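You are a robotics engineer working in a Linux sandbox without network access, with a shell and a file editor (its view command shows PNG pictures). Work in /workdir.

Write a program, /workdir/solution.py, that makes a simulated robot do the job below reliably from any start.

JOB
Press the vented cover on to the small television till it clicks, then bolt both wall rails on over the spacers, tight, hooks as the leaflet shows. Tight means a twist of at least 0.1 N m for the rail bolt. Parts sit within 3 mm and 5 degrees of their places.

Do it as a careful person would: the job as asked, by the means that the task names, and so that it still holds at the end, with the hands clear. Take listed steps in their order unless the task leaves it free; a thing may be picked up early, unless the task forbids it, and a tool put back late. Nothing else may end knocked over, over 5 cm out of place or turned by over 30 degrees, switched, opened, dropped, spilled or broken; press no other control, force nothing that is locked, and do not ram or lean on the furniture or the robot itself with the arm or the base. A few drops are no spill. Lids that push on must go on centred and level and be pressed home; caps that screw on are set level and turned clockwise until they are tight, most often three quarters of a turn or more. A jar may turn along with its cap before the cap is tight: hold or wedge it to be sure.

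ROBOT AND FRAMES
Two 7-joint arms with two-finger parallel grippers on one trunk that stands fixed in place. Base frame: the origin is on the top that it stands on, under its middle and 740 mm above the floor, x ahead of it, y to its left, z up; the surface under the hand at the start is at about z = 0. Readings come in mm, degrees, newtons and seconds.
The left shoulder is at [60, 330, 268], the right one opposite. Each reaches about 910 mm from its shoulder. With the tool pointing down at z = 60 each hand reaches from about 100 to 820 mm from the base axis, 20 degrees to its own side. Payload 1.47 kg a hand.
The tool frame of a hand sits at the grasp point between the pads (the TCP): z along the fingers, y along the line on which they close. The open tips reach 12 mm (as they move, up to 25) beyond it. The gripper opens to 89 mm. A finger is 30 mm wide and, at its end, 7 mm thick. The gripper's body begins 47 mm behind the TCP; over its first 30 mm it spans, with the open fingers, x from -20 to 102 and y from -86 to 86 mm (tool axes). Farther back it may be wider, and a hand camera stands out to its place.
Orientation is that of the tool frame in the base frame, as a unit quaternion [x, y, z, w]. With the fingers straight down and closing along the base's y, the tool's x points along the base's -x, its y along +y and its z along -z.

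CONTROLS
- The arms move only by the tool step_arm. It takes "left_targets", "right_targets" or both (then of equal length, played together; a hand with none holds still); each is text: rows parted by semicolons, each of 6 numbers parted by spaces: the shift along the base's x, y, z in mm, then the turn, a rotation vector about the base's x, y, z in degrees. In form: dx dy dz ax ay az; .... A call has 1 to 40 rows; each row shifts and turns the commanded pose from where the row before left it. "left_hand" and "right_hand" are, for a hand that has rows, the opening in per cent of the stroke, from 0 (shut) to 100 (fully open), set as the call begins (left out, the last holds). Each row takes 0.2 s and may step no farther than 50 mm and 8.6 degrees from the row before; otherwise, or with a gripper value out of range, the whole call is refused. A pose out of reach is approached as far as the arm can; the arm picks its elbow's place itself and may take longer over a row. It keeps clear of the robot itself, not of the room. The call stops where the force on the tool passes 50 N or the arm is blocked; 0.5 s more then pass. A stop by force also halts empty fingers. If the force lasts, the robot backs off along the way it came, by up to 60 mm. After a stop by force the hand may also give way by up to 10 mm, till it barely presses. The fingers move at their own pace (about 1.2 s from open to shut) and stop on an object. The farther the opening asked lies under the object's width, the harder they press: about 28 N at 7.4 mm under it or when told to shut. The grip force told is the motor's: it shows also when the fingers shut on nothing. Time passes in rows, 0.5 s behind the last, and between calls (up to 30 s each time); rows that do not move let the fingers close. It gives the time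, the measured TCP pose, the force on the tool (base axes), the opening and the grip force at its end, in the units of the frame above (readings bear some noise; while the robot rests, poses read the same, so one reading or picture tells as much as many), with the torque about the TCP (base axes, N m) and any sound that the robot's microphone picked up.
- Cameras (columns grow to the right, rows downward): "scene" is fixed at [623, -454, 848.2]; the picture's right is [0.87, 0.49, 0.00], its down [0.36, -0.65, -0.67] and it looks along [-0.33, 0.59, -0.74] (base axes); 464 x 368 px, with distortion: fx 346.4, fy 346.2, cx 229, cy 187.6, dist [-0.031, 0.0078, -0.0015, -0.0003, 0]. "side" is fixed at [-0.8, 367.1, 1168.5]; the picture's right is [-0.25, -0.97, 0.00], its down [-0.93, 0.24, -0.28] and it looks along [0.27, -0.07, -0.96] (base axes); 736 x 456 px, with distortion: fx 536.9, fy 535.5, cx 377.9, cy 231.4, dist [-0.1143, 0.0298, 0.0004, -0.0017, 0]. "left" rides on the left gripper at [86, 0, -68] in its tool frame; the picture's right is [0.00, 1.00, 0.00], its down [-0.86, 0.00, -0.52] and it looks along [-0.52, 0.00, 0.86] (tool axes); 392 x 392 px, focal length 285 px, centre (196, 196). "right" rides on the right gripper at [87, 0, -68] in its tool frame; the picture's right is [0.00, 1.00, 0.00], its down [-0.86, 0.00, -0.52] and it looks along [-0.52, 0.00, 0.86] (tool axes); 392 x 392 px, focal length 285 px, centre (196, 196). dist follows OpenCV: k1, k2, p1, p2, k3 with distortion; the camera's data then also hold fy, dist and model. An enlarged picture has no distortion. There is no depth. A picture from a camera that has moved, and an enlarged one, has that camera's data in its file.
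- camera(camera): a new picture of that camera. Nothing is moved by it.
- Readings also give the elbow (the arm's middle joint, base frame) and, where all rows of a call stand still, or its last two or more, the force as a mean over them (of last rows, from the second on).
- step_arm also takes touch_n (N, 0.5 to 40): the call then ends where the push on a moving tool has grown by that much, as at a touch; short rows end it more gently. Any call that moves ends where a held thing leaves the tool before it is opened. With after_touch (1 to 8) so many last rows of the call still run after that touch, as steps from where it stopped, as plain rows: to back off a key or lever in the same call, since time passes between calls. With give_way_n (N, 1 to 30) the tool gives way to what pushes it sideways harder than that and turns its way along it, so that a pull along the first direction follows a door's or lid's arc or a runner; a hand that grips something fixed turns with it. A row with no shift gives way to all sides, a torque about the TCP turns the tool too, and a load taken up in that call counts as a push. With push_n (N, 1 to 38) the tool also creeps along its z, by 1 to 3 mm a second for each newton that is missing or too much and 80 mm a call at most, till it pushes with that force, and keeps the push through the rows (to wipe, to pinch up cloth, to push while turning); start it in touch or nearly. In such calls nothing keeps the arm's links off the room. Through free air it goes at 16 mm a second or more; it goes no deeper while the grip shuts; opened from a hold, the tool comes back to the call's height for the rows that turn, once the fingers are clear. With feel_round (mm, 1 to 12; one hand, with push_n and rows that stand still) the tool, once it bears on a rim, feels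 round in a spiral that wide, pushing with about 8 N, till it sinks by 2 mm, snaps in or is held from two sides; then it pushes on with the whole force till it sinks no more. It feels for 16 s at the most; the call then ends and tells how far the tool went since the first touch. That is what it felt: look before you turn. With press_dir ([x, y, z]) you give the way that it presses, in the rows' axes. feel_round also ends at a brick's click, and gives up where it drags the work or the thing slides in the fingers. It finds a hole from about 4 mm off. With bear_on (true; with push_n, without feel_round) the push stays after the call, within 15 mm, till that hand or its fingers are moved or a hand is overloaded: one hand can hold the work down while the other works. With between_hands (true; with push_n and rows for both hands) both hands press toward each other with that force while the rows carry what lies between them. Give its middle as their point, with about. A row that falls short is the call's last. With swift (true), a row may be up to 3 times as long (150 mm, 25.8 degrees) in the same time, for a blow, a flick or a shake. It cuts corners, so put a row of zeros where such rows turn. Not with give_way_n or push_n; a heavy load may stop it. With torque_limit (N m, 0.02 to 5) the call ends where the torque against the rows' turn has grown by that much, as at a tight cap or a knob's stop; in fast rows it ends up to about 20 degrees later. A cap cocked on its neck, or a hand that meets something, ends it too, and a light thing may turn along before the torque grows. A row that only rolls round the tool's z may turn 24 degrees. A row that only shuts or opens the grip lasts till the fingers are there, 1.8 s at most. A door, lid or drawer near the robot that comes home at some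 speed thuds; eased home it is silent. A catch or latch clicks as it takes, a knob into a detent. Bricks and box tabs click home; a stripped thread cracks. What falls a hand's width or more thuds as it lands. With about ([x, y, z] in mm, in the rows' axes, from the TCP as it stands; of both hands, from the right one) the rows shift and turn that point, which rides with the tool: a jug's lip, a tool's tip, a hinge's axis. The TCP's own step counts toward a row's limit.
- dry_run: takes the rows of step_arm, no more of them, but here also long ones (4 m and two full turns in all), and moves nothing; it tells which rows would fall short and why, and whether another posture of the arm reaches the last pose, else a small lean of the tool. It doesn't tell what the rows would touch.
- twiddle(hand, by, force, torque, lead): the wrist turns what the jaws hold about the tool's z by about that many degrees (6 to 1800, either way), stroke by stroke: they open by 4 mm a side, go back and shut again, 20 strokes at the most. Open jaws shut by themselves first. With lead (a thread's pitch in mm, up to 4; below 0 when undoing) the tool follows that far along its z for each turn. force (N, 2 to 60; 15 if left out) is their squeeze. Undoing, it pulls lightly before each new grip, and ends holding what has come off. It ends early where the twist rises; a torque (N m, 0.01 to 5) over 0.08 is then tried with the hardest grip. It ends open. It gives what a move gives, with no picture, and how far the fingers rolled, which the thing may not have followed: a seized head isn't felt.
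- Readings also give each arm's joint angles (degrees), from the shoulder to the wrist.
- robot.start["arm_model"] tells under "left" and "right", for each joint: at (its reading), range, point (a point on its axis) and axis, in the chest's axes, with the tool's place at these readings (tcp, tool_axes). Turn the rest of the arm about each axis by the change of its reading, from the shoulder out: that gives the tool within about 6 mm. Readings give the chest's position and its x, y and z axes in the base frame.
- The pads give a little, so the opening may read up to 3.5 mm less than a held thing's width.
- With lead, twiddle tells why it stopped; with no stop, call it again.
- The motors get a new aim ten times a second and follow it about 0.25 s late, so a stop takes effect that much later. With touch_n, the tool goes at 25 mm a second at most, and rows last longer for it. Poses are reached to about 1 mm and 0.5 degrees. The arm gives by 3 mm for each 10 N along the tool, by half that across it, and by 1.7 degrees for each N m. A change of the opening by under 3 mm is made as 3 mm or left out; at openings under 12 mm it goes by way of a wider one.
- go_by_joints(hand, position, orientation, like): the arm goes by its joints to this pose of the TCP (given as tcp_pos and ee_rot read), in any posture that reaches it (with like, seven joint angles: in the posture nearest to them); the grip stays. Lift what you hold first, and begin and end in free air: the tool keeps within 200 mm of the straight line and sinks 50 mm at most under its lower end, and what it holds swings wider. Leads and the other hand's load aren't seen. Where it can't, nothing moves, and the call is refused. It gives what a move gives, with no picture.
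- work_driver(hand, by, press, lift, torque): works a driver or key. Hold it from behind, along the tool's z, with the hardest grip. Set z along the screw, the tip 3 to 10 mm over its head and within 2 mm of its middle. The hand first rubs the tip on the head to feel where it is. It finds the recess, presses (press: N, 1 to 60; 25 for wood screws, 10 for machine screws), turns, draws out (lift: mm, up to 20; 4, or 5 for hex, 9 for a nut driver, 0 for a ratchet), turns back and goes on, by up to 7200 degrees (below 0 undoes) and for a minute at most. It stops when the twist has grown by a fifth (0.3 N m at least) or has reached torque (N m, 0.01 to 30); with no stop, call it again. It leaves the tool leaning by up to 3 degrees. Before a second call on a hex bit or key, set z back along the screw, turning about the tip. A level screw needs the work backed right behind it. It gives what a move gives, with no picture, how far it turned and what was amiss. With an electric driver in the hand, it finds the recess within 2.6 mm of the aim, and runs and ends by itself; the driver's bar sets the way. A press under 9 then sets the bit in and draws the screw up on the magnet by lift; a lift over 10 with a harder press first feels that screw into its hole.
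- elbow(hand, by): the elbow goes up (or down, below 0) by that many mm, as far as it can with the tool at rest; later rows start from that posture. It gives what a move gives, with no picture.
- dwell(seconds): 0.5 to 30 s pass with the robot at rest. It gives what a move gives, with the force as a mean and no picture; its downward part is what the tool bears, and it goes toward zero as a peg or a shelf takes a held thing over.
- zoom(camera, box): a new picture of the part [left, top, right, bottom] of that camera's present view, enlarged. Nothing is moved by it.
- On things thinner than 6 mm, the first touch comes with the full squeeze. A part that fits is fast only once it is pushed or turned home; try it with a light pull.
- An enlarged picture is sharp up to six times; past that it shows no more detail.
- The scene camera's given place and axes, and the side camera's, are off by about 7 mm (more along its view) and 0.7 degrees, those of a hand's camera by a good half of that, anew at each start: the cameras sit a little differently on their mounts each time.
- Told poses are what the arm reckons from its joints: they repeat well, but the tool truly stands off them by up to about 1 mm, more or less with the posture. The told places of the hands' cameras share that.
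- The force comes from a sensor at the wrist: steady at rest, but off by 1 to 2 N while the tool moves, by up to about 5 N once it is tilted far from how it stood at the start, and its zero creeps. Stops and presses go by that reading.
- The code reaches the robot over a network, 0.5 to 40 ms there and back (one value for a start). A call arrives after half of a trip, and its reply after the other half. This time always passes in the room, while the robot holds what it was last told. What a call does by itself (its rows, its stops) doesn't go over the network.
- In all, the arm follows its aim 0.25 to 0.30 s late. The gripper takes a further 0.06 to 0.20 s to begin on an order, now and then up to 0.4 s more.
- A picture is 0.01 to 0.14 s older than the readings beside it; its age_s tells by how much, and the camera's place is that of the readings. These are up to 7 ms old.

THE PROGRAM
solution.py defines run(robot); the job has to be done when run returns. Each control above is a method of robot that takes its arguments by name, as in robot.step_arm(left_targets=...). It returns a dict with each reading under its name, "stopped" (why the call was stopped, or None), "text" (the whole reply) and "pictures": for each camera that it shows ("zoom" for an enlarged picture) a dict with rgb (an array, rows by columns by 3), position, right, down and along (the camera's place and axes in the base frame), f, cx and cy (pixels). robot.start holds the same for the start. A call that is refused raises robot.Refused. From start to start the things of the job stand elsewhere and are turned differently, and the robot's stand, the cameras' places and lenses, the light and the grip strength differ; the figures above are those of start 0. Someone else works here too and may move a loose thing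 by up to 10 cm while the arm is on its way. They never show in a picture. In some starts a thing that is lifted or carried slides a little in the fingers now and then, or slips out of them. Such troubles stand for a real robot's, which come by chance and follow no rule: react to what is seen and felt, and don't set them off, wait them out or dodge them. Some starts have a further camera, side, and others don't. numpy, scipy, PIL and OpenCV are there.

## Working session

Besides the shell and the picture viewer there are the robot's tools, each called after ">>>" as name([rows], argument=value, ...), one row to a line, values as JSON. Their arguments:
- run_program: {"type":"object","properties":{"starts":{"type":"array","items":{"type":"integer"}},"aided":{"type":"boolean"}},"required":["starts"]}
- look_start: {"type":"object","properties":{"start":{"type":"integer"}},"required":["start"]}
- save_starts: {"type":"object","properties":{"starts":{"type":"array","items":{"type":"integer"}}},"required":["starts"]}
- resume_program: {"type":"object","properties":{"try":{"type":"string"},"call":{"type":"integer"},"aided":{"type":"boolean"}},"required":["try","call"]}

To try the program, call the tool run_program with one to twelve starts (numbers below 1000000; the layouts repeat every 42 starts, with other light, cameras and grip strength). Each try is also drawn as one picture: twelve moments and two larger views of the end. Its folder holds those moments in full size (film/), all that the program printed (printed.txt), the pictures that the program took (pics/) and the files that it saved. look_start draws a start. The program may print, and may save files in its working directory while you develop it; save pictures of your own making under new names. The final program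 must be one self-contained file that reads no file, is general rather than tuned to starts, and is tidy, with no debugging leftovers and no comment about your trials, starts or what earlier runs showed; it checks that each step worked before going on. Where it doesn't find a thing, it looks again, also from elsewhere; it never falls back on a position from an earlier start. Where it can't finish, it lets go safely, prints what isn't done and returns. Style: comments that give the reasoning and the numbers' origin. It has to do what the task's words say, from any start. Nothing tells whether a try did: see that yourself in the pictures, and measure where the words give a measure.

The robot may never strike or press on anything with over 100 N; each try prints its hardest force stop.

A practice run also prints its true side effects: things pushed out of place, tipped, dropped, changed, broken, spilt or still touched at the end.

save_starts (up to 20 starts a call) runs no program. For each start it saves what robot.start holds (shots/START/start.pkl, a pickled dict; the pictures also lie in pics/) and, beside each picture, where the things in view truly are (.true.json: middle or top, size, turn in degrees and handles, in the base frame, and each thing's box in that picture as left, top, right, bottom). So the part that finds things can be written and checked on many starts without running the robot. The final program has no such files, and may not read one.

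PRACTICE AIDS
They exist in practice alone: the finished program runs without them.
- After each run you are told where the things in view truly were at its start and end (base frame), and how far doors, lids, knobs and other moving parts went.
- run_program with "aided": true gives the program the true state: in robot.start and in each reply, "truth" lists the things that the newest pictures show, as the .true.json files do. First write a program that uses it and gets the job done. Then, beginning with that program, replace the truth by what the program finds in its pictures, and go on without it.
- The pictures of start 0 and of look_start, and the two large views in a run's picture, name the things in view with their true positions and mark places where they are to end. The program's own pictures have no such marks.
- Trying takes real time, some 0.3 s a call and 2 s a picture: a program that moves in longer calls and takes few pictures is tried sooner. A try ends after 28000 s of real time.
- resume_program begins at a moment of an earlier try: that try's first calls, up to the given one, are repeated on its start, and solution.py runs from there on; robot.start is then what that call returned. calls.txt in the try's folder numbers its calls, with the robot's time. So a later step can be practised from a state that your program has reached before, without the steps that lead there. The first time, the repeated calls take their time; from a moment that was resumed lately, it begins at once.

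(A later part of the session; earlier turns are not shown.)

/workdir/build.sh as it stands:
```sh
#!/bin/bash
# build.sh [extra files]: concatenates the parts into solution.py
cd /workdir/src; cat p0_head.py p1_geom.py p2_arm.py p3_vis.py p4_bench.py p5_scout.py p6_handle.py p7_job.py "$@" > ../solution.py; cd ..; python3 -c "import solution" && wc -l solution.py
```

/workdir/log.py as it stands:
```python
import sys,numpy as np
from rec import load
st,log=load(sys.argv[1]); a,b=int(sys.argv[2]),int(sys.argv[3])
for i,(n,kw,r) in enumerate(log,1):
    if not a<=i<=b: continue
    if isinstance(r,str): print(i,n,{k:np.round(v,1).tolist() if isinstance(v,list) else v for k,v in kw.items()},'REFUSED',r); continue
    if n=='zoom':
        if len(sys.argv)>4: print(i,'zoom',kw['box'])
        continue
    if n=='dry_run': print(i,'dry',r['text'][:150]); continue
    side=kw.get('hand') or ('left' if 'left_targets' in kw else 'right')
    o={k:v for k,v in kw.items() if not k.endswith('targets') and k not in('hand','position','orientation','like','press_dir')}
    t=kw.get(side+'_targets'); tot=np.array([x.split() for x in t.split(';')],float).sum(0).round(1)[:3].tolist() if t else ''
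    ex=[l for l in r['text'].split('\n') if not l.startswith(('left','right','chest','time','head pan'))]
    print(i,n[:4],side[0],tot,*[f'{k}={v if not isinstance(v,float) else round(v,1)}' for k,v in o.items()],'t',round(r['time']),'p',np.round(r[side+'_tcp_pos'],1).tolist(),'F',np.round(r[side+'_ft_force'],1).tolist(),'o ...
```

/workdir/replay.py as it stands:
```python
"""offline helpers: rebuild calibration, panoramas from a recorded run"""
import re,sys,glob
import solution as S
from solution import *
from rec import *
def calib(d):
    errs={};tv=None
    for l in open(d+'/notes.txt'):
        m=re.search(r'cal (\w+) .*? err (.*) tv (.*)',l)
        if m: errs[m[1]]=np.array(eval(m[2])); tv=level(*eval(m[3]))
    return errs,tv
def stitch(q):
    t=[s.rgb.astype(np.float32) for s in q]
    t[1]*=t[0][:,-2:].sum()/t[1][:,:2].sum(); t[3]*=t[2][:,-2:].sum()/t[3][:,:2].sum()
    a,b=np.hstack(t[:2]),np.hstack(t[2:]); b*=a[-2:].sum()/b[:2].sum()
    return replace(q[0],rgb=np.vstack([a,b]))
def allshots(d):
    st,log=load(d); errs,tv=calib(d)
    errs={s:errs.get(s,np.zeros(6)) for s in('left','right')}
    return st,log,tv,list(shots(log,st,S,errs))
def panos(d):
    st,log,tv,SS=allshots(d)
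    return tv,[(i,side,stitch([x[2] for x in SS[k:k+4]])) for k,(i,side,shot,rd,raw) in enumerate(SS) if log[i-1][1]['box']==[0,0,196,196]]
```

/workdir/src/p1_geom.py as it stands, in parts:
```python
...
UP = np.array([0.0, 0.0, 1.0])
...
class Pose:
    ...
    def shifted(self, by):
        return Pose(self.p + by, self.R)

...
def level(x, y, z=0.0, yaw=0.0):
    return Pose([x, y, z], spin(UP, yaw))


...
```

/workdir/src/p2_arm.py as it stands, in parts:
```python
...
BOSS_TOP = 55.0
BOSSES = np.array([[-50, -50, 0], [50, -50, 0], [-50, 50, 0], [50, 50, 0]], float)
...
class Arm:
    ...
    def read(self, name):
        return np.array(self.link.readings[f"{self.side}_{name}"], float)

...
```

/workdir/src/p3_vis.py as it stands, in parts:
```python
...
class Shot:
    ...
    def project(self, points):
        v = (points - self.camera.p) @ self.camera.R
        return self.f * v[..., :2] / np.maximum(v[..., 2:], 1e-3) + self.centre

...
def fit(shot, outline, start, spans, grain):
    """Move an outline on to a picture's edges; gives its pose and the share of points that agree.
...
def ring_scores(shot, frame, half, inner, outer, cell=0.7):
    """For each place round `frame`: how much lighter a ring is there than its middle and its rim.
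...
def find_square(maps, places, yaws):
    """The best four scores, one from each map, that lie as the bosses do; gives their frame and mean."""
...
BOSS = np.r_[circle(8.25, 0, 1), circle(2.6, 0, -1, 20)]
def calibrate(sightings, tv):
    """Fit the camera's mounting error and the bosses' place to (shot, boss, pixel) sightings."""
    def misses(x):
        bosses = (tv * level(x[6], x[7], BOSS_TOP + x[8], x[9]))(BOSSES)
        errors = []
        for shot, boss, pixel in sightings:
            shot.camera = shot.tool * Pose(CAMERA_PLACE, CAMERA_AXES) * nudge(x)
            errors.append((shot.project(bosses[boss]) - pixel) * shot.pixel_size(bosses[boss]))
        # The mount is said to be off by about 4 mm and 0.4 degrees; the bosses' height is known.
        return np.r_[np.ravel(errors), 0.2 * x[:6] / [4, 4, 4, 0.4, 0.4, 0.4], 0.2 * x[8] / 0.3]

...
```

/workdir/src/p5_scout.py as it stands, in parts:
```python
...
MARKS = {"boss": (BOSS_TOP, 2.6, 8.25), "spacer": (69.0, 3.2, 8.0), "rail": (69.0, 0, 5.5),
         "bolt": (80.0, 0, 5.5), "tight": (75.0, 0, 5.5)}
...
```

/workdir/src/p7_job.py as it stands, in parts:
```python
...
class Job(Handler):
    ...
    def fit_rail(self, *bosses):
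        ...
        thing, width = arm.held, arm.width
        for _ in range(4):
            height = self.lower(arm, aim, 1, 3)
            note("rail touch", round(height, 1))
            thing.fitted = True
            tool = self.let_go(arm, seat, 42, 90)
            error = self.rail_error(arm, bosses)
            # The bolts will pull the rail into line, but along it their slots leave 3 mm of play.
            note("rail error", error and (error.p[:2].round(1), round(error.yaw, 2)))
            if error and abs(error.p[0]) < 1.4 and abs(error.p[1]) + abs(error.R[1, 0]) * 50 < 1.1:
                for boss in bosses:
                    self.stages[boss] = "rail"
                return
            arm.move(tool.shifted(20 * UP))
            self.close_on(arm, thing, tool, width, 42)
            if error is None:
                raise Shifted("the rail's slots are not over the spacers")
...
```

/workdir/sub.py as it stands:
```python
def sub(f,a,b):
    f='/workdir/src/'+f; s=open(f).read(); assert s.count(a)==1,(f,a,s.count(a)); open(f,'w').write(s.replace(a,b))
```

```bash
cd /workdir && cat runs/021_start118/notes.txt | cut -c1-300 | head -30; cat runs/021_start118/printed.txt | head -30; python3 log.py runs/021_start118 1 46 z; python3 rec.py runs/021_start118 6 0.6 "range(1,46)"
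```

```text
24 cal right 32 0.13 err [-2.393, -0.747, 3.186, -0.005, 0.308, -0.063] tv [349.79, 110.46, 0.0, -0.05]
44 TROUBLE prepare () the left camera does not see the bosses
44 truth [('l spacer', [391.0, 642.0, 7.0], 163.0, 0), ('l spacer', [560.0, 369.0, 7.0], -94.0, 0), ('l spacer', [443.0, 478.0, 7.0], 47.0, 0), ('l spacer', [165.0, 240.0, 7.0], -138.0, 0), ('all rail', [296.0, -180.0, 13.0], -91.0, 0), ('all rail', [396.0, -417.0, 13.0], 89.0, 0), ('ed cover', [213
70 cal right 32 0.11 err [-2.46, -0.642, 2.925, -0.009, 0.336, -0.223] tv [349.89, 110.5, 0.0, 0.11]
90 TROUBLE prepare () the left camera does not see the bosses
90 truth [('l spacer', [391.0, 642.0, 7.0], 163.0, 0), ('l spacer', [560.0, 369.0, 7.0], -94.0, 0), ('l spacer', [443.0, 478.0, 7.0], 47.0, 0), ('l spacer', [165.0, 240.0, 7.0], -138.0, 0), ('all rail', [296.0, -180.0, 13.0], -91.0, 0), ('all rail', [396.0, -417.0, 13.0], 89.0, 0), ('ed cover', [213
116 cal right 32 0.14 err [-2.406, -0.745, 2.838, -0.023, 0.295, -0.09] tv [349.84, 110.38, 0.0, -0.03]
136 TROUBLE prepare () the left camera does not see the bosses
136 truth [('l spacer', [391.0, 642.0, 7.0], 163.0, 0), ('l spacer', [560.0, 369.0, 7.0], -94.0, 0), ('l spacer', [443.0, 478.0, 7.0], 47.0, 0), ('l spacer', [165.0, 240.0, 7.0], -138.0, 0), ('all rail', [296.0, -180.0, 13.0], -91.0, 0), ('all rail', [396.0, -417.0, 13.0], 89.0, 0), ('ed cover', [21
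162 cal right 32 0.15 err [-1.907, 0.442, 2.87, 0.253, 0.197, -0.074] tv [349.91, 110.47, 0.0, -0.05]
182 TROUBLE prepare () the left camera does not see the bosses
182 truth [('l spacer', [391.0, 642.0, 7.0], 163.0, 0), ('l spacer', [560.0, 369.0, 7.0], -94.0, 0), ('l spacer', [443.0, 478.0, 7.0], 47.0, 0), ('l spacer', [165.0, 240.0, 7.0], -138.0, 0), ('all rail', [296.0, -180.0, 13.0], -91.0, 0), ('all rail', [396.0, -417.0, 13.0], 89.0, 0), ('ed cover', [21
208 cal right 32 0.11 err [-2.059, -0.597, 3.302, 0.04, 0.222, -0.08] tv [349.81, 110.57, 0.0, -0.04]
228 TROUBLE prepare () the left camera does not see the bosses
228 truth [('l spacer', [391.0, 642.0, 7.0], 163.0, 0), ('l spacer', [560.0, 369.0, 7.0], -94.0, 0), ('l spacer', [443.0, 478.0, 7.0], 47.0, 0), ('l spacer', [165.0, 240.0, 7.0], -138.0, 0), ('all rail', [296.0, -180.0, 13.0], -91.0, 0), ('all rail', [396.0, -417.0, 13.0], 89.0, 0), ('ed cover', [21
254 cal right 32 0.12 err [-2.273, -0.666, 2.926, 0.004, 0.266, -0.1] tv [349.83, 110.48, 0.0, 0.0]
274 TROUBLE prepare () the left camera does not see the bosses
274 truth [('l spacer', [391.0, 642.0, 7.0], 163.0, 0), ('l spacer', [560.0, 369.0, 7.0], -94.0, 0), ('l spacer', [443.0, 478.0, 7.0], 47.0, 0), ('l spacer', [165.0, 240.0, 7.0], -138.0, 0), ('all rail', [296.0, -180.0, 13.0], -91.0, 0), ('all rail', [396.0, -417.0, 13.0], 89.0, 0), ('ed cover', [21
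300 cal right 32 0.17 err [-2.457, -0.899, 3.171, -0.023, 0.336, -0.142] tv [349.9, 110.41, 0.0, 0.05]
320 TROUBLE prepare () the left camera does not see the bosses
320 truth [('l spacer', [391.0, 642.0, 7.0], 163.0, 0), ('l spacer', [560.0, 369.0, 7.0], -94.0, 0), ('l spacer', [443.0, 478.0, 7.0], 47.0, 0), ('l spacer', [165.0, 240.0, 7.0], -138.0, 0), ('all rail', [296.0, -180.0, 13.0], -91.0, 0), ('all rail', [396.0, -417.0, 13.0], 89.0, 0), ('ed cover', [21
346 cal right 32 0.11 err [-2.451, -0.504, 2.992, 0.058, 0.3, -0.122] tv [349.83, 110.51, 0.0, 0.01]
366 TROUBLE prepare () the left camera does not see the bosses
366 truth [('l spacer', [391.0, 642.0, 7.0], 163.0, 0), ('l spacer', [560.0, 369.0, 7.0], -94.0, 0), ('l spacer', [443.0, 478.0, 7.0], 47.0, 0), ('l spacer', [165.0, 240.0, 7.0], -138.0, 0), ('all rail', [296.0, -180.0, 13.0], -91.0, 0), ('all rail', [396.0, -417.0, 13.0], 89.0, 0), ('ed cover', [21
44 TROUBLE prepare () the left camera does not see the bosses
90 TROUBLE prepare () the left camera does not see the bosses
136 TROUBLE prepare () the left camera does not see the bosses
182 TROUBLE prepare () the left camera does not see the bosses
228 TROUBLE prepare () the left camera does not see the bosses
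274 TROUBLE prepare () the left camera does not see the bosses
320 TROUBLE prepare () the left camera does not see the bosses
366 TROUBLE prepare () the left camera does not see the bosses
Stopped, as the left camera does not see the bosses. Not done: find the television and the parts, press the cover on, set spacer 1, set spacer 2, set spacer 3, set spacer 4, lay the left rail, lay the right rail, put in bolt 1, put in bolt 2, put in bolt 3, put in bolt 4, tighten bolt 1, tighten bolt 2, tighten bolt 3, tighten bolt 4, put the driver back
calls 368 cpu 22
1 step r [0.0, 0.0, 57.2] t 1 p [508.1, -12.8, 330.1] F [0.4, 0.0, -0.3] o 88.8
2 step l [0.0, 0.0, 1.0] t 2 p [364.0, 465.0, 351.1] F [0.0, 0.1, -0.1] o 88.8
3 go_b l  t 6 p [310.1, 329.8, 449.9] F [-0.1, 0.1, 0.1] o 88.8
4 go_b r  t 9 p [324.9, -28.3, 537.0] F [-0.1, 0.6, -0.5] o 88.8
5 zoom [0, 0, 392, 392]
6 zoom [106, 100, 216, 210]
7 go_b l  t 11 p [258.3, 482.4, 449.4] F [0.0, 0.2, -0.1] o 88.8
8 go_b l  t 12 p [124.4, 571.4, 449.8] F [0.2, 0.5, -0.3] o 88.8
9 go_b r  t 16 p [313.4, 159.1, 206.3] F [0.2, 0.3, -0.1] o 88.8
10 zoom [20, 82, 236, 298]
11 go_b r  t 18 p [338.5, 115.3, 149.4] F [-0.1, 0.2, -0.2] o 88.8
12 zoom [54, 54, 338, 338]
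13 go_b r  t 19 p [279.3, 71.6, 236.6] F [0.1, 0.2, -0.6] o 88.8
14 zoom [181, 107, 371, 297]
15 go_b r  t 22 p [369.1, 142.2, 151.9] F [0.3, 0.2, -0.2] o 88.8
16 zoom [62, 61, 332, 331]
17 go_b r  t 24 p [428.7, 83.0, 215.7] F [0.3, 0.6, -0.3] o 88.8
18 zoom [11, 105, 215, 309]
19 go_b r  t 27 p [320.9, 107.2, 155.4] F [-0.3, 0.4, 0.3] o 88.8
20 zoom [60, 61, 330, 331]
21 go_b r  t 29 p [438.4, 136.0, 204.3] F [0.0, 0.4, -0.1] o 88.8
22 zoom [169, 94, 375, 300]
23 go_b r  t 31 p [349.1, 121.2, 158.6] F [0.7, 0.5, 0.8] o 88.8
24 zoom [60, 61, 330, 331]
25 go_b r  t 34 p [517.2, -227.2, 296.1] F [0.2, 0.4, 0.1] o 88.8
26 go_b r  t 36 p [373.0, -522.3, 395.6] F [0.4, 0.1, -0.2] o 88.8
27 go_b r  t 38 p [124.4, -571.8, 449.8] F [0.3, -0.1, 0.2] o 88.8
28 go_b l  t 40 p [389.0, 465.0, 349.9] F [-0.1, 0.2, -0.1] o 88.8
29 go_b l  t 42 p [416.9, 114.2, 205.0] F [0.0, 0.3, -0.1] o 88.8
30 zoom [19, 80, 235, 296]
31 go_b l  t 44 p [354.8, 121.1, 149.3] F [0.0, 0.3, 0.0] o 88.8
32 zoom [54, 54, 338, 338]
33 go_b l  t 46 p [315.4, 182.5, 236.0] F [0.1, 0.2, -0.2] o 88.8
34 zoom [180, 112, 370, 302]
35 go_b l  t 48 p [380.1, 87.9, 151.9] F [-0.1, 0.2, 0.1] o 88.8
36 zoom [61, 61, 331, 331]
37 go_b l  t 49 p [314.4, 31.1, 215.0] F [0.0, 0.1, -0.1] o 88.8
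38 zoom [12, 113, 214, 315]
39 go_b l  t 52 p [347.8, 139.0, 155.2] F [-0.2, 0.2, -0.1] o 88.8
40 zoom [60, 61, 330, 331]
41 go_b l  t 53 p [368.7, 19.5, 203.9] F [-0.4, 0.5, -0.1] o 88.8
42 zoom [169, 93, 377, 301]
43 go_b l  t 56 p [360.3, 109.1, 158.5] F [-0.1, 0.2, 0.1] o 88.8
44 zoom [61, 61, 331, 331]
45 step r [0.0, 0.0, 1.0] t 57 p [125.1, -571.9, 450.8] F [0.1, 0.0, 0.1] o 88.8
46 step l [0.0, 0.0, 171.3] t 59 p [359.8, 109.1, 330.3] F [0.0, 0.1, -0.2] o 88.8
18
```

View /workdir/v/a.png

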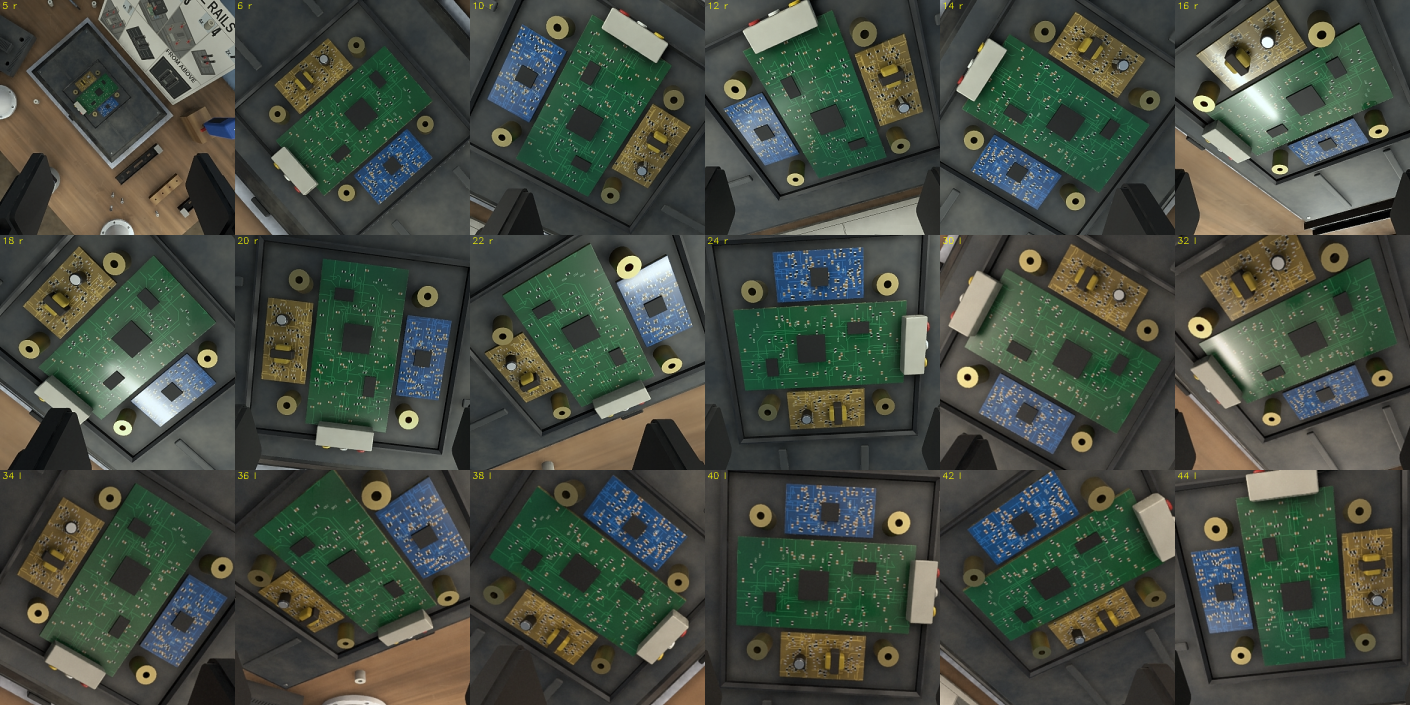

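```bash
cd /workdir && cat > /tmp/c1.py <<'E'
import sys; sys.path.insert(0,'/workdir')
from replay import *
st,log,tv,SS=allshots('runs/021_start118')
tv=level(349.79, 110.46, 0.0, -0.05)
shots_=[s for i,side,s,rd,raw in SS if 30<=i<=44]
for rough in (True,False):
    sightings=[]
    for shot in shots_:
        square = tv * level(0, 0, BOSS_TOP)
        if rough:
            scores, places = ring_scores(shot, square, 85, *MARKS["boss"][1:])
            square, sc = find_square([scores] * 4, places, range(-3, 4))
            print(square.p.round(1), round(square.yaw,1), round(sc,2))
        ag=[]
        for i, boss in enumerate(BOSSES):
            reach = 3.5 if rough else 1.5
            pose, agreement = fit(shot, BOSS, square * Pose(boss), [reach, reach, 0, 0, 0, 0], 1.0)
            ag.append((round(agreement,2),(pose.p-(square*Pose(boss)).p).round(1)[:2].tolist()))
            if agreement > 0.6:
                sightings.append((shot, i, shot.project(pose.p)))
        print(ag)
    print(len(sightings))
    e,tv,sp=calibrate(sightings,tv); print(e.round(2),tv.p,tv.yaw,sp)
E
python3 /tmp/c1.py; grep -h "cal " runs/021_*/notes.txt runs/020_*/notes.txt | cut -c1-100 | grep left
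```

```text
[352.3 105.3  55. ] -3.1 0.29
[(1.0, [-3.5, -1.9]), (1.0, [3.1, 2.9]), (0.43, [1.2, -0.2]), (0.18, [0.1, -1.0])]
[346.7 100.4  55. ] -1.1 0.32
[(1.0, [1.1, 1.2]), (0.23, [-0.4, 1.3]), (0.5, [-2.2, 0.2]), (0.3, [1.4, 4.4])]
[347.4 105.3  55. ] -3.1 0.33
[(0.33, [0.2, 0.3]), (0.32, [2.9, 3.6]), (1.0, [-1.1, -2.8]), (1.0, [5.2, 2.4])]
[344.6 113.7  55. ] 1.9 0.26
[(0.32, [2.5, 0.5]), (0.3, [-2.0, -3.0]), (1.0, [-1.8, 2.0]), (0.48, [-1.0, 3.3])]
[345.3 116.5  55. ] -3.1 0.26
[(0.35, [-0.5, 1.1]), (0.28, [1.0, 1.5]), (1.0, [-1.5, -1.9]), (0.98, [5.2, 2.7])]
[344.6 103.9  55. ] -3.1 0.28
[(0.88, [0.5, 0.3]), (0.3, [-0.3, 0.4]), (0.32, [1.4, 0.7]), (0.25, [2.9, 3.3])]
[340.4 121.4  55. ] -1.1 0.26
[(0.32, [-0.9, 1.1]), (0.42, [1.4, 0.8]), (0.98, [-0.3, -1.1]), (1.0, [7.0, 0.6])]
[343.9 110.2  55. ] 2.9 0.28
[(0.97, [0.5, 1.1]), (0.37, [-1.4, -2.5]), (0.27, [-1.5, 1.7]), (0.38, [5.2, 0.1])]
12
[-1.76 -0.21 15.69  0.25 -0.29 -0.16] [349.90501804 110.24728173   0.        ] 0.0068539690401674454 0.1699059901106689
[(1.0, [-0.1, -0.1]), (1.0, [-0.1, -0.1]), (1.0, [-0.1, -0.2]), (1.0, [-0.1, -0.2])]
[(1.0, [-0.2, -0.3]), (1.0, [-0.2, -0.3]), (1.0, [-0.3, -0.4]), (1.0, [-0.2, -0.4])]
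[(1.0, [0.1, 0.0]), (1.02, [0.0, 0.1]), (1.0, [0.1, -0.1]), (1.0, [0.0, -0.1])]
[(1.0, [-0.4, 0.0]), (1.0, [-0.2, -0.0]), (1.0, [-0.8, 0.4]), (0.9, [-0.3, 0.3])]
[(1.0, [0.1, 0.2]), (1.0, [-0.0, 0.1]), (1.0, [0.0, 0.4]), (1.0, [0.1, 0.3])]
[(1.0, [-0.0, -0.1]), (1.0, [-0.1, -0.1]), (1.0, [-0.1, -0.1]), (1.0, [-0.0, -0.1])]
[(1.0, [0.0, 0.1]), (0.98, [-0.0, 0.1]), (0.97, [0.1, 0.3]), (1.0, [0.1, 0.3])]
[(1.0, [0.0, -0.1]), (1.0, [-0.2, -0.2]), (1.0, [0.1, -0.4]), (1.0, [-0.0, -0.4])]
32
[-1.82 -0.24 15.27  0.23 -0.27 -0.12] [349.86680292 110.14984328   0.        ] -0.04013004074514597 0.14850970078402367
45 cal left 32 0.09 err [-2.325, -5.799, -4.998, 0.147, -0.461, 0.167] tv [349.85, 110.1, 0.0, -0.11
44 cal left 32 0.26 err [-0.143, -2.102, -3.349, -0.319, -0.024, -0.115] tv [299.84, 159.91, 0.0, 0.
47 cal left 32 0.1 err [-3.289, 4.098, 2.156, -0.226, -0.145, -0.139] tv [350.08, 210.18, 0.0, -0.01
47 cal left 32 0.16 err [-0.96, 2.56, 4.435, 0.007, -0.343, -0.058] tv [350.22, 209.74, 0.0, -0.01]
44 cal left 32 0.1 err [-1.193, 2.756, -4.574, 0.139, 0.065, -0.465] tv [349.98, 9.88, 0.0, 0.12]
42 cal left 27 0.19 err [3.11, 2.913, 1.225, -0.522, 0.3, 0.406] tv [350.92, -189.69, 0.0, 0.11]
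48 cal left 32 0.38 err [-5.187, -6.536, -9.372, -0.282, 0.168, -0.4] tv [349.92, 209.79, 0.0, 0.07]
42 cal left 27 0.13 err [0.502, 2.265, -4.886, -0.062, 0.283, 0.535] tv [350.1, -189.77, 0.0, -0.01]
47 cal left 32 0.11 err [-3.391, -0.425, 1.754, 0.092, 0.077, -0.331] tv [349.74, 209.68, 0.0, -0.08
41 cal left 28 0.17 err [-2.598, 0.36, 6.159, 0.019, -0.061, 0.402] tv [349.4, -189.8, 0.0, -0.04]
46 cal left 32 0.16 err [-3.573, 1.516, 3.639, 0.294, -0.012, 0.068] tv [349.4, 209.77, 0.0, 0.02]
43 cal left 32 0.13 err [-0.825, -2.233, 2.622, 0.139, -0.005, -0.408] tv [300.17, 160.09, 0.0, -0.1
40 cal left 23 0.1 err [1.555, 3.248, 1.191, -0.071, -0.374, 0.016] tv [300.44, -139.82, 0.0, 0.06]
43 cal left 32 0.35 err [0.098, 0.801, 4.787, -0.303, 0.283, 0.084] tv [349.85, 9.98, 0.0, 0.07]
44 cal left 32 0.21 err [1.908, 0.819, 2.234, -0.403, 0.356, -0.423] tv [350.32, 109.48, 0.0, 0.15]
```

```bash
cd /workdir && python3 - <<'E'
from sub import sub
sub('p5_scout.py','''                if rough:
                    scores, places = ring_scores(shot, square, 85, *MARKS["boss"][1:])
                    square, _ = find_square([scores] * 4, places, range(-3, 4))
''','''                if rough:   # the mount is least sure along the view, which changes the square's size
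                    maps = [ring_scores(shot, square.shifted(z * UP), 90, *MARKS["boss"][1:]) for z in range(-18, 19, 6)]
                    square, _ = max((find_square([scores] * 4, places, range(-3, 4)) for scores, places in maps),
                                    key=lambda result: result[1])
''')
sub('p3_vis.py','''0.2 * x[:6] / [4, 4, 4, 0.4, 0.4, 0.4]''','''0.2 * x[:6] / [3, 3, 6, 0.4, 0.4, 0.4]''')
sub('p3_vis.py','''# The mount is said to be off by about 4 mm and 0.4 degrees; the bosses' height is known.''','''# The mount is said to be off by about 4 mm, most along the view, and by 0.4 degrees.''')
E
./build.sh dev.py
cat > summ.py <<'E'
"""summ.py runs/021*: compact account of unusual events in the notes"""
import sys,re,numpy as np
def nums(s): return [float(x) for x in re.findall(r'-?\d+\.?\d*(?:e-?\d+)?',s)]
for d in sys.argv[1:]:
    out=[]
    try: L=open(d+'/notes.txt').read().splitlines()
    except FileNotFoundError: continue
    for l in L:
        n,t=l.split(' ',1); t=t.strip(); v=nums(t)
        if t.startswith('TROUBLE'): out.append(f'{n}!{t[8:]}')
        elif t.startswith('in hand'):
            if v[0]==1 and (abs(v[3])>2 or abs(v[4])>3 or v[5]<0.5) or v[0]==0 and (abs(v[1])>1.6 or v[5]<0.5): out.append(f'{n} {t[3:]}')
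        elif t.startswith('peek'):
            if len(v)>=3 and (max(map(abs,v[:2]))>1.9 or abs(v[2])>2.5 or len(v)>4 and abs(v[3]-v[4])>2.5): out.append(f'{n} {t}')
        elif 'felt' in t or 'touch 2' in t or t.startswith(('again',)): out.append(f'{n} {t}')
        elif t.startswith('rail error'):
            if len(v)<3 or abs(v[0])>1.2 or abs(v[1])+abs(v[2])*.87>1.0: out.append(f'{n} {t}')
        elif t.startswith('drive'):
            if v[1]<2.5 or max(map(abs,v[2:4]))>1.8 or 'click' not in t: out.append(f'{n} {t[:110]}')
        elif t.startswith('mark'):
            if 'None' in t or max(map(abs,v[1:]))>1.8: out.append(f'{n} {t}')
        elif t.startswith('cover ') and 'touch' not in t and ('False' in t): out.append(f'{n} {t}')
        elif t.startswith('cal') and (v[1]>0.35 or v[0]<22): out.append(f'{n} {t[:70]}')
        elif t.startswith('home') and abs(v[0])>4: out.append(f'{n} {t[:12]}')
    print(d[5:],'calls',L[-1].split()[0],'|',' | '.join(re.sub(r'\s+',' ',o) for o in out))
E
python3 summ.py runs/021_start11[2-7] runs/021_start119 runs/021_start12*
```

```text
1861 solution.py
021_start112 calls 429 | 206!fit_rail (2, 3) the rail has been moved | 239!fit_rail (0, 1) the rail is not where it was | 247!fit_rail (0, 1) the rail is not where it was | 253!fit_rail (0, 1) the rail is not where it was | 348 bolt touch 2.2 [-0.1 -1. ] | 394 drive 0.0 3.1 [-1.9 -0.8] [-0.07 0.06 0.08] ['heard: click', 'stopped: the twist has grown']
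021_start113 calls 433 | 289 bolt touch 2.5 [ 0.5 -0.5] | 301!fit_bolt (2,) the hand has no room at the bolt | 350!fit_bolt (3,) the slot for the bolt is not where it was | 367 again 0.71 4 [ 0.3 -0.4 0. ] 0.0 | 403 drive 0.0 2.9 [-0.7 -1.9] [-0.07 -0.11 0.1 ] ['heard: click', 'stopped: the twist has grown'] | 417 drive 0.0 3.0 [ 0.1 -2. ] [-0.01 -0.07 0.1 ] ['heard: click', 'stopped: the twist has grown'] | 425 drive 0.0 2.9 [-0.4 -2.4] [-0.07 -0.11 0.11] ['heard: click', 'stopped: the twist has grown']
021_start114 calls 423 | 90 hand cover 1 [-0. -0.4 0.3] 3.3 0.42 | 166 spacer felt -0.1 | 248 rail error (array([1.1, 0.6]), -0.63) | 420 hand driver 1 [ 0. 0. -3.5] 0.0 1.0
021_start115 calls 430 | 162 spacer felt 0.1 | 188 spacer felt 0.3 | 241 rail error (array([-0.8, -0.6]), 0.53) | 395 hand driver 1 [-0. -0. -4.9] 0.0 1.0 | 400 drive 0.0 2.6 [-2. -1.2] [0.02 0.07 0.09] ['heard: click', 'stopped: the twist has grown'] | 427 peek driver off(tool) [-0.2 0. 5.4] tilt 1 0.1 yaw 0 | 430 home 5.32101
021_start116 calls 379 | 95 spacer felt 0.2 | 170 spacer felt -0.1 | 250 bolt touch 2.6 [-0.6 1.4] | 282 bolt touch 2 2.8 | 330 bolt touch 2.7 [-2.3 1.6] | 333 mark 3 bolt [-2. 1.1] | 349 drive 0.0 3.7 [-1. -2.2] [-0.02 -0.01 0.09] ['heard: click', 'stopped: the twist has grown'] | 356 drive 0.0 3.4 [-0. -3.7] [ 0.06 -0.09 0.1 ] ['heard: click', 'stopped: the twist has grown'] | 361 mark 2 bolt [-2. 0.8] | 375 peek driver off(tool) [1.6 0.2 3.3] tilt 1 0.3 yaw 1
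021_start117 calls 406 | 101!fit_spacer (0,) the spacer slipped out of the fingers | 170 peek spacer off(tool) [ 0. 0. -0.] tilt 180 0.3 yaw | 172 peek spacer off(tool) [-0.1 0.2 0.4] tilt 180 0.3 yaw | 174 peek spacer off(tool) [ 0.3 -0. 0.6] tilt 180 0.2 yaw | 257 hand rail 1 [-0. -0. -5.1] -2.5 0.95
021_start119 calls 434 | 48 cal left 32 0.38 err [-5.187, -6.536, -9.372, -0.282, 0.168, -0.4] tv  | 100 hand spacer 1 [0. 0. 2.1] 0.0 0.86 | 242 rail error (array([0. , 0.7]), -0.51) | 256 rail error (array([-0.1, 1. ]), -0.15) | 293 bolt touch 2.0 [ 0.1 -1.1]
021_start120 calls 434 | 130!fit_spacer (1,) the spacer is not between the fingers | 246 rail error (array([-1., 1.]), -0.8) | 272 hand rail 1 [ 0. -0.2 -2.3] -1.1 1.0 | 274 hand rail 1 [ 0. -0.2 -4.7] -2.0 0.94 | 416 hand driver 1 [ 0. -0. -4.] 0.0 1.0 | 430 hand driver 1 [ 0. 0. -4.8] 0.0 1.0
021_start121 calls 467 | 105 cover touch 2.6 | 180 spacer felt -0.2 | 185!fit_spacer (2,) the spacer does not sit in its well | 200 again 0.64 4 [-1.1 1. 0. ] -0.5 | 206 peek spacer off(tool) [ 0.9 0.4 -1.4] tilt 4 0.2 yaw | 210 spacer felt -0.1 | 264 rail error (array([ 0.4, -1.3]), 0.79) | 300 rail error (array([ 1.5, -0.7]), 0.12) | 332 peek bolt off(tool) [ 1.7 -0.1 -0.3] tilt 3 0.3 yaw | 336 bolt felt 2.0 | 364 bolt touch 2 15.0 | 365 bolt felt 0.9 | 413 bolt touch 2.3 [0.9 0.5] | 442 peek driver off(tool) [ 2. -0.4 0.1] tilt 0 0.1 yaw 0
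021_start122 calls 397 | 79 hand cover 1 [-0. -0.6 -4.3] 3.1 0.49 | 251 rail error (array([-1.3, 0.4]), 0.28) | 296 bolt touch 2.2 [ 0.9 -0.5] | 349 bolt touch 2.2 [0.5 0.1]
021_start123 calls 417 | 185 spacer felt -0.1 | 214 rail error (array([-0.2, 0.3]), -0.82) | 227!fit_rail (0, 1) the rail has been moved | 242 hand rail 1 [ 0. -0. 6.7] -1.5 0.17 | 242 peek rail off(tool) [ 5.1 -0.3 12.8] tilt 23 0.1 yaw 0 | 245 hand rail 1 [-0. -0.1 7.5] -2.0 0.26 | 245 peek rail off(tool) [ 4.6 -0.2 13. ] tilt 23 0.3 yaw 0 | 252 rail touch 2.5 | 256 rail error (array([ 1.7, -0.5]), 0.45) | 266 rail touch 2.4 | 367 bolt touch 2.2 [0.4 0.8]
```

```bash
cd /workdir && sed -n '/^8[0-9] /,/^13[0-9] /p' runs/021_start117/notes.txt | cut -c1-420; python3 log.py runs/021_start117 88 112; cat runs/021_start117/printed.txt
```

```text
85 cover touch 0.9
87 cover -0.4 True [-13.7  -7.9  29.1]
93 measure spacer 1.0 [-0.2  0.2  0. ]
96 measure spacer 1.0 [0.3 0.4 0. ]
99 grip spacer right 15.2 [ 0.1  0.1 -0. ] 0
100 in hand spacer 0 [ 0.  -0.1  0. ] 0.0 0.97
100 peek spacer off(tool) [0.1 0.6 0. ] tilt 0 0.2 yaw 
101 TROUBLE fit_spacer (0,) the spacer slipped out of the fingers
101 truth [('l spacer', [459.0, 239.0, 7.0], 112.0, 177), ('l spacer', [415.0, 109.0, 7.0], -19.0, 0), ('l spacer', [401.0, 267.0, 7.0], 109.0, 0), ('l spacer', [173.0, -30.0, 7.0], -81.0, 0), ('all rail', [311.0, -480.0, 13.0], 101.0, 0), ('all rail', [336.0, -562.0, 13.0], 89.0, 0), ('ed cover', [350.0, -190.0, 56.0], -90.0, 0), ('ail bolt', [518.0, -659.0, 13.0], -32.0, 0), ('ail bolt', [394.0, -671.0, 13.0], -57.
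106 measure spacer 1.0 [-0.2 -0.   0. ]
109 measure spacer 1.0 [0.2 0.6 0. ]
112 grip spacer right 15.9 [-0.1 -0.  -0.3] 0
113 in hand spacer 0 [ 0.1 -0.1  0. ] 0.0 0.97
113 peek spacer off(tool) [-0.6  0.2  0. ] tilt 0 0.2 yaw 
115 in hand spacer 1 [ 0. -0.  0.] -0.1 0.97
115 peek spacer off(tool) [ 0.5 -0.1 -0.1] tilt 0 0.2 yaw 
118 in hand spacer 1 [-0. -0.  0.] -0.2 0.97
118 peek spacer off(tool) [-0.4 -0.1  0.1] tilt 0 0.3 yaw 
119   ring 1.0 1.54
119 mark 0 boss [-1.   0.3]
121 spacer touch -0.2
124   ring 1.0 1.2
124 mark 0 spacer [-1.   0.2]
128 measure spacer 1.0 [-1.  -0.1  0. ]
131 measure spacer 1.0 [0.4 0.2 0. ]
88 step r [0.0, 0.0, 0.0] right_hand=56.3 t 112 p [350.0, -189.8, 85.4] F [-0.1, -0.2, 0.0] o 50.4
89 step r [0.0, 0.0, 60.0] t 114 p [350.2, -189.9, 134.0] F [0.1, -0.8, -0.1] o 50.4
90 go_b r  t 116 p [452.7, -5.5, 168.0] F [-0.7, 0.0, 0.5] o 50.4
91 go_b r  t 119 p [446.7, 199.7, 121.0] F [0.1, -0.9, 0.0] o 50.4
94 dry every row is in reach
95 step r [-0.6, 0.7, -60.0] right_hand=31.5 t 120 p [446.4, 200.9, 60.8] F [-0.1, -0.6, 0.0] o 28.4
97 step r [0.3, 0.4, 0.0] t 122 p [446.5, 200.9, 61.2] F [-0.2, -0.6, 0.0] o 28.4
98 step r [0.0, 0.0, -30.0] touch_n=7 t 124 p [446.4, 200.9, 30.9] F [-0.2, -0.4, 0.5] o 28.4
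99 step r [0.0, 0.0, 0.0] right_hand=0.0 t 125 p [446.4, 200.9, 31.0] F [-0.1, -0.7, 0.4] o 15.2
101 step r [0.0, 0.0, 90.0] t 126 p [446.9, 201.5, 121.7] F [0.0, -0.7, 0.2] o 0.0 stopped in row 4 (right hand): the held thing left the tool; the commanded pose is now the measured one
102 step r [0.0, 0.0, 8.0] t 128 p [446.8, 201.1, 129.6] F [-0.1, -0.4, 0.2] o 0.0
103 step r [0.0, 0.0, 13.3] t 129 p [446.6, 201.0, 142.8] F [0.0, -0.7, 0.0] o 0.0
104 go_b r  t 131 p [414.6, 108.5, 121.6] F [0.1, -0.5, 0.5] o 0.0
107 dry every row is in reach
108 step r [0.1, 0.3, -60.0] right_hand=31.5 t 133 p [414.6, 109.6, 60.7] F [0.4, -0.7, 0.2] o 28.1
110 step r [0.2, 0.6, 0.0] t 134 p [414.6, 109.5, 61.0] F [0.0, -0.7, -0.1] o 28.1
111 step r [0.0, 0.0, -30.0] touch_n=7 t 136 p [415.0, 109.8, 31.3] F [-0.4, -0.3, 0.2] o 28.1
112 step r [0.0, 0.0, 0.0] right_hand=0.0 t 137 p [415.0, 109.7, 31.3] F [-0.1, -0.5, -0.1] o 15.9
101 TROUBLE fit_spacer (0,) the spacer slipped out of the fingers
Done: the cover is on and both rails are bolted tight.
calls 409 cpu 31
```

```bash
cd /workdir && python3 log.py runs/021_start123 228 268; python3 rec.py runs/021_start123 5 0.7 "range(228,268)"
```

```text
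228 go_b r  t 268 p [192.2, -155.7, 161.7] F [-0.7, 0.5, -0.6] o 42.0
231 dry every row is in reach
232 step r [-24.0, -24.8, -94.0] right_hand=47.3 t 271 p [168.3, -181.0, 67.5] F [-0.8, 0.6, -0.4] o 42.0
234 step r [0.3, 0.3, 0.0] t 272 p [169.0, -180.0, 67.6] F [-0.6, 0.2, -0.8] o 42.0
235 step r [-0.3, -0.5, 0.0] t 273 p [168.4, -181.1, 67.6] F [-0.3, 0.2, -0.6] o 42.0
236 step r [0.2, 0.3, 0.0] t 274 p [168.4, -181.1, 67.6] F [-0.3, 0.2, -0.8] o 42.0
237 step r [0.1, 0.2, 0.0] t 275 p [168.9, -179.5, 67.8] F [-0.2, 0.2, -0.6] o 42.0
238 step r [-0.1, -0.4, -0.1] t 276 p [168.3, -181.1, 67.5] F [-0.1, 0.3, -0.9] o 42.0
239 step r [-9.2, -10.2, -37.6] touch_n=7 t 278 p [159.4, -191.2, 30.1] F [-0.4, 0.3, -0.4] o 42.0
240 step r [0.0, 0.0, 0.0] right_hand=0.0 t 279 p [159.5, -191.2, 30.1] F [-0.7, 0.2, -0.2] o 33.9
241 step r [32.1, 35.5, 131.6] t 281 p [191.0, -155.1, 161.9] F [-0.4, 0.3, -2.2] o 33.9
243 go_b r  t 283 p [292.5, 12.2, 198.2] F [-0.6, 0.2, -1.9] o 33.9
244 go_b r  t 285 p [382.2, 159.7, 143.8] F [-0.3, -0.1, -2.0] o 33.9
246 step r [0.0, -45.0, 0.0] t 287 p [382.8, 115.4, 144.5] F [-0.4, 0.0, -2.1] o 33.9
248 step r [1.5, 44.7, 0.0] t 288 p [383.9, 159.8, 144.3] F [-0.6, -0.2, -1.9] o 33.9
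249 step r [0.0, 0.0, -31.0] t 289 p [383.9, 160.0, 114.2] F [-0.7, -0.2, 0.1] o 33.9
250 step r [0.0, -0.4, -0.9] t 290 p [383.5, 159.6, 113.8] F [-1.1, 0.3, 1.3] o 33.9
251 step r [0.3, -0.0, -0.4] t 291 p [383.8, 159.4, 112.5] F [-0.6, 0.3, 0.8] o 33.9
252 step r [0.0, 0.0, -15.1] touch_n=3 t 295 p [384.4, 159.3, 101.6] F [-0.7, -0.1, -0.7] o 33.9 stopped in row 16 (right hand): the force on the tool changed by as much as was asked; the commanded pose now 
253 step r [0.0, 0.0, 0.0] right_hand=47.3 t 296 p [384.2, 159.1, 101.6] F [-0.5, -0.2, -0.3] o 42.3
254 step r [0.0, 0.0, 90.0] t 298 p [384.4, 159.5, 192.0] F [-0.4, 0.1, -0.3] o 42.3
257 step r [0.0, -0.2, -70.4] t 299 p [383.8, 159.1, 121.4] F [-0.7, 0.2, -0.4] o 42.3
258 step r [0.0, 0.0, -20.0] touch_n=7 t 301 p [383.9, 159.0, 101.1] F [-0.9, 0.1, -0.1] o 42.3
259 step r [0.0, 0.0, 0.0] right_hand=0.0 t 302 p [384.0, 159.1, 101.3] F [-0.9, 0.2, 0.0] o 33.9
260 step r [0.0, 0.0, 4.0] t 303 p [384.3, 159.1, 104.3] F [-0.5, 0.0, -1.8] o 33.9
261 step r [-2.1, -0.0, -2.5] t 304 p [381.9, 159.2, 102.4] F [-0.2, -0.2, -1.7] o 33.9
262 step r [0.3, 0.1, 0.6] t 305 p [382.0, 159.2, 102.4] F [-0.2, -0.2, -1.8] o 33.9
263 step r [0.2, 0.0, 0.4] t 306 p [383.0, 159.4, 102.8] F [-0.3, 0.1, -2.0] o 33.9
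264 step r [-0.3, -0.1, 0.1] t 307 p [381.8, 159.4, 103.2] F [-0.3, -0.1, -2.0] o 33.9
265 step r [0.2, -0.1, -0.0] t 308 p [381.8, 159.4, 103.2] F [-0.4, -0.2, -1.9] o 33.9
266 step r [0.0, 0.0, -5.6] touch_n=3 t 310 p [383.0, 159.3, 101.4] F [-0.1, 0.2, 0.0] o 33.9 stopped in row 6 (right hand): the force on the tool changed by as much as was asked; the commanded pose now l
267 step r [0.0, 0.0, 0.0] right_hand=47.3 t 311 p [383.0, 159.3, 101.3] F [-0.3, 0.0, -0.2] o 42.3
268 step r [0.0, 0.0, 90.0] t 313 p [382.1, 159.3, 191.7] F [-0.6, -0.3, 0.3] o 42.3
8
```

View /workdir/v/a.png

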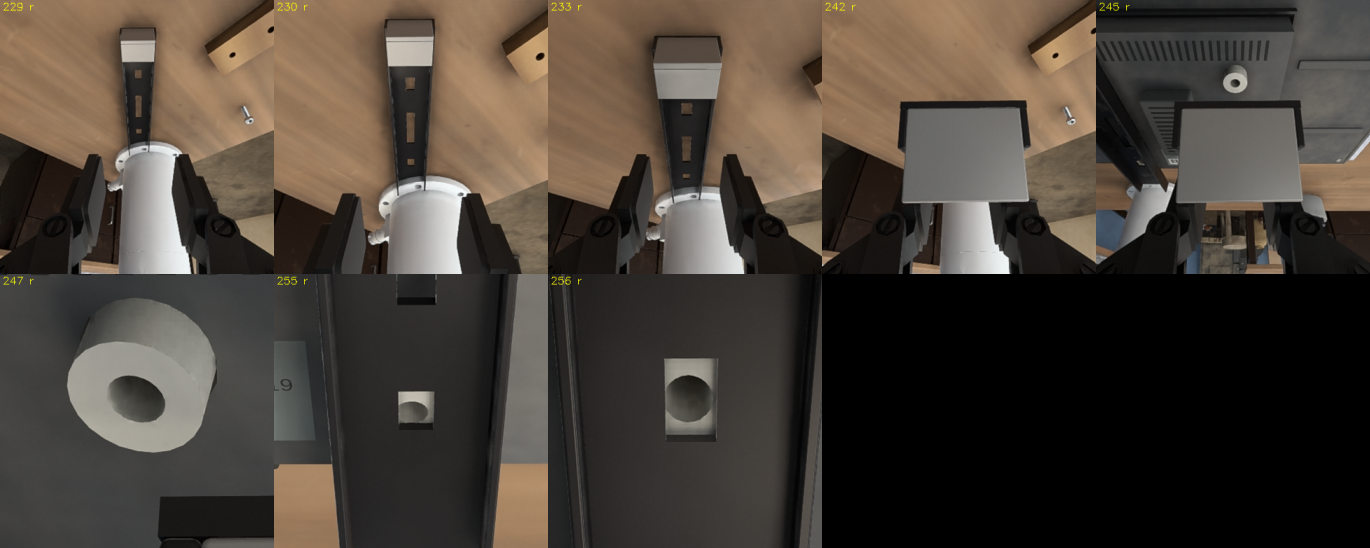

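```bash
cd /workdir && awk '$1>=228 && $1<=262' runs/021_start112/notes.txt | cut -c1-200; python3 log.py runs/021_start112 232 262; python3 rec.py runs/021_start112 6 0.6 "range(232,262)"
```

```text
231 rail touch -0.7
234   slot 1.0 0.86 [-0.1  0.5]
235   slot 1.0 1.0 [ 0.5 -0.7]
235 rail error (array([ 0.2, -0.1]), -0.63)
239 measure rail 0.4 [ -5.2 -12.2   0. ]
239 TROUBLE fit_rail (0, 1) the rail is not where it was
239 truth [('l spacer', [301.0, 59.0, 62.0], -129.0, 0), ('l spacer', [400.0, 60.0, 62.0], -50.0, 0), ('l spacer', [399.0, 160.0, 62.0], 165.0, 0), ('l spacer', [300.0, 159.0, 62.0], 60.0, 0), ('all r
245 survey right [ 386. -300.  426.] {'cover': 0, 'spacer': 0, 'rail': 1, 'bolt': 4, 'driver': 1, 'bolt block': 1, 'other': 1}
247 TROUBLE fit_rail (0, 1) the rail is not where it was
247 truth [('l spacer', [301.0, 59.0, 62.0], -129.0, 0), ('l spacer', [400.0, 60.0, 62.0], -50.0, 0), ('l spacer', [399.0, 160.0, 62.0], 165.0, 0), ('l spacer', [300.0, 159.0, 62.0], 60.0, 0), ('all r
253 TROUBLE fit_rail (0, 1) the rail is not where it was
253 truth [('l spacer', [301.0, 59.0, 62.0], -129.0, 0), ('l spacer', [400.0, 60.0, 62.0], -50.0, 0), ('l spacer', [399.0, 160.0, 62.0], 165.0, 0), ('l spacer', [300.0, 159.0, 62.0], 60.0, 0), ('all r
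256 measure rail 0.97 [ 0.3 -0.   0. ]
259 measure rail 0.95 [ 0.  -0.1  0. ]
232 step r [0.0, 0.0, 0.0] right_hand=47.3 t 268 p [379.0, 159.1, 97.3] F [-0.3, -0.5, 0.3] o 42.5
233 step r [0.0, 0.0, 90.0] t 270 p [379.2, 159.0, 187.4] F [-0.5, -0.5, 0.5] o 42.5
236 go_b r  t 272 p [390.8, -79.7, 222.4] F [-0.2, -0.1, 0.7] o 42.5
237 go_b r  t 274 p [282.9, -258.8, 166.2] F [0.0, -0.5, 0.5] o 42.5
240 go_b r  t 277 p [386.3, -300.0, 425.8] F [0.3, 0.5, -0.5] o 42.5
241 step r [0.0, 0.0, 0.0] right_hand=100.0 t 278 p [386.3, -299.8, 425.5] F [0.3, 0.5, -0.9] o 88.5
246 go_b r  t 283 p [391.3, -263.9, 166.6] F [0.6, -0.2, -0.4] o 88.5
248 go_b r  t 285 p [339.1, -503.7, 312.9] F [0.1, -0.1, 0.0] o 88.5
249 go_b r  t 287 p [124.7, -570.7, 450.4] F [-0.1, -0.3, -0.5] o 88.5
250 go_b l  t 290 p [419.2, 526.0, 419.3] F [0.2, 0.4, -0.3] o 42.5
251 go_b l  t 291 p [588.6, 158.6, 322.5] F [0.0, 0.3, -0.3] o 42.5
252 go_b l  t 294 p [349.7, -265.9, 166.2] F [0.2, 0.6, -0.3] o 42.5
254 go_b l  t 299 p [392.3, -264.0, 166.4] F [0.2, 0.5, -0.2] o 42.5
257 dry every row is in reach
258 step l [-0.3, -0.1, -100.0] left_hand=47.3 t 302 p [391.7, -264.0, 66.3] F [0.4, 0.4, -0.3] o 42.5
260 step l [0.0, -0.1, 0.0] t 302 p [391.8, -264.1, 66.8] F [0.2, 0.5, -0.1] o 42.5
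261 step l [-0.6, -0.1, -0.3] t 304 p [391.0, -264.4, 65.6] F [0.2, 0.6, -0.4] o 42.5
262 step l [0.0, 0.0, -40.0] touch_n=7 t 306 p [391.0, -263.9, 25.9] F [0.3, 0.5, -0.5] o 42.5
13
```

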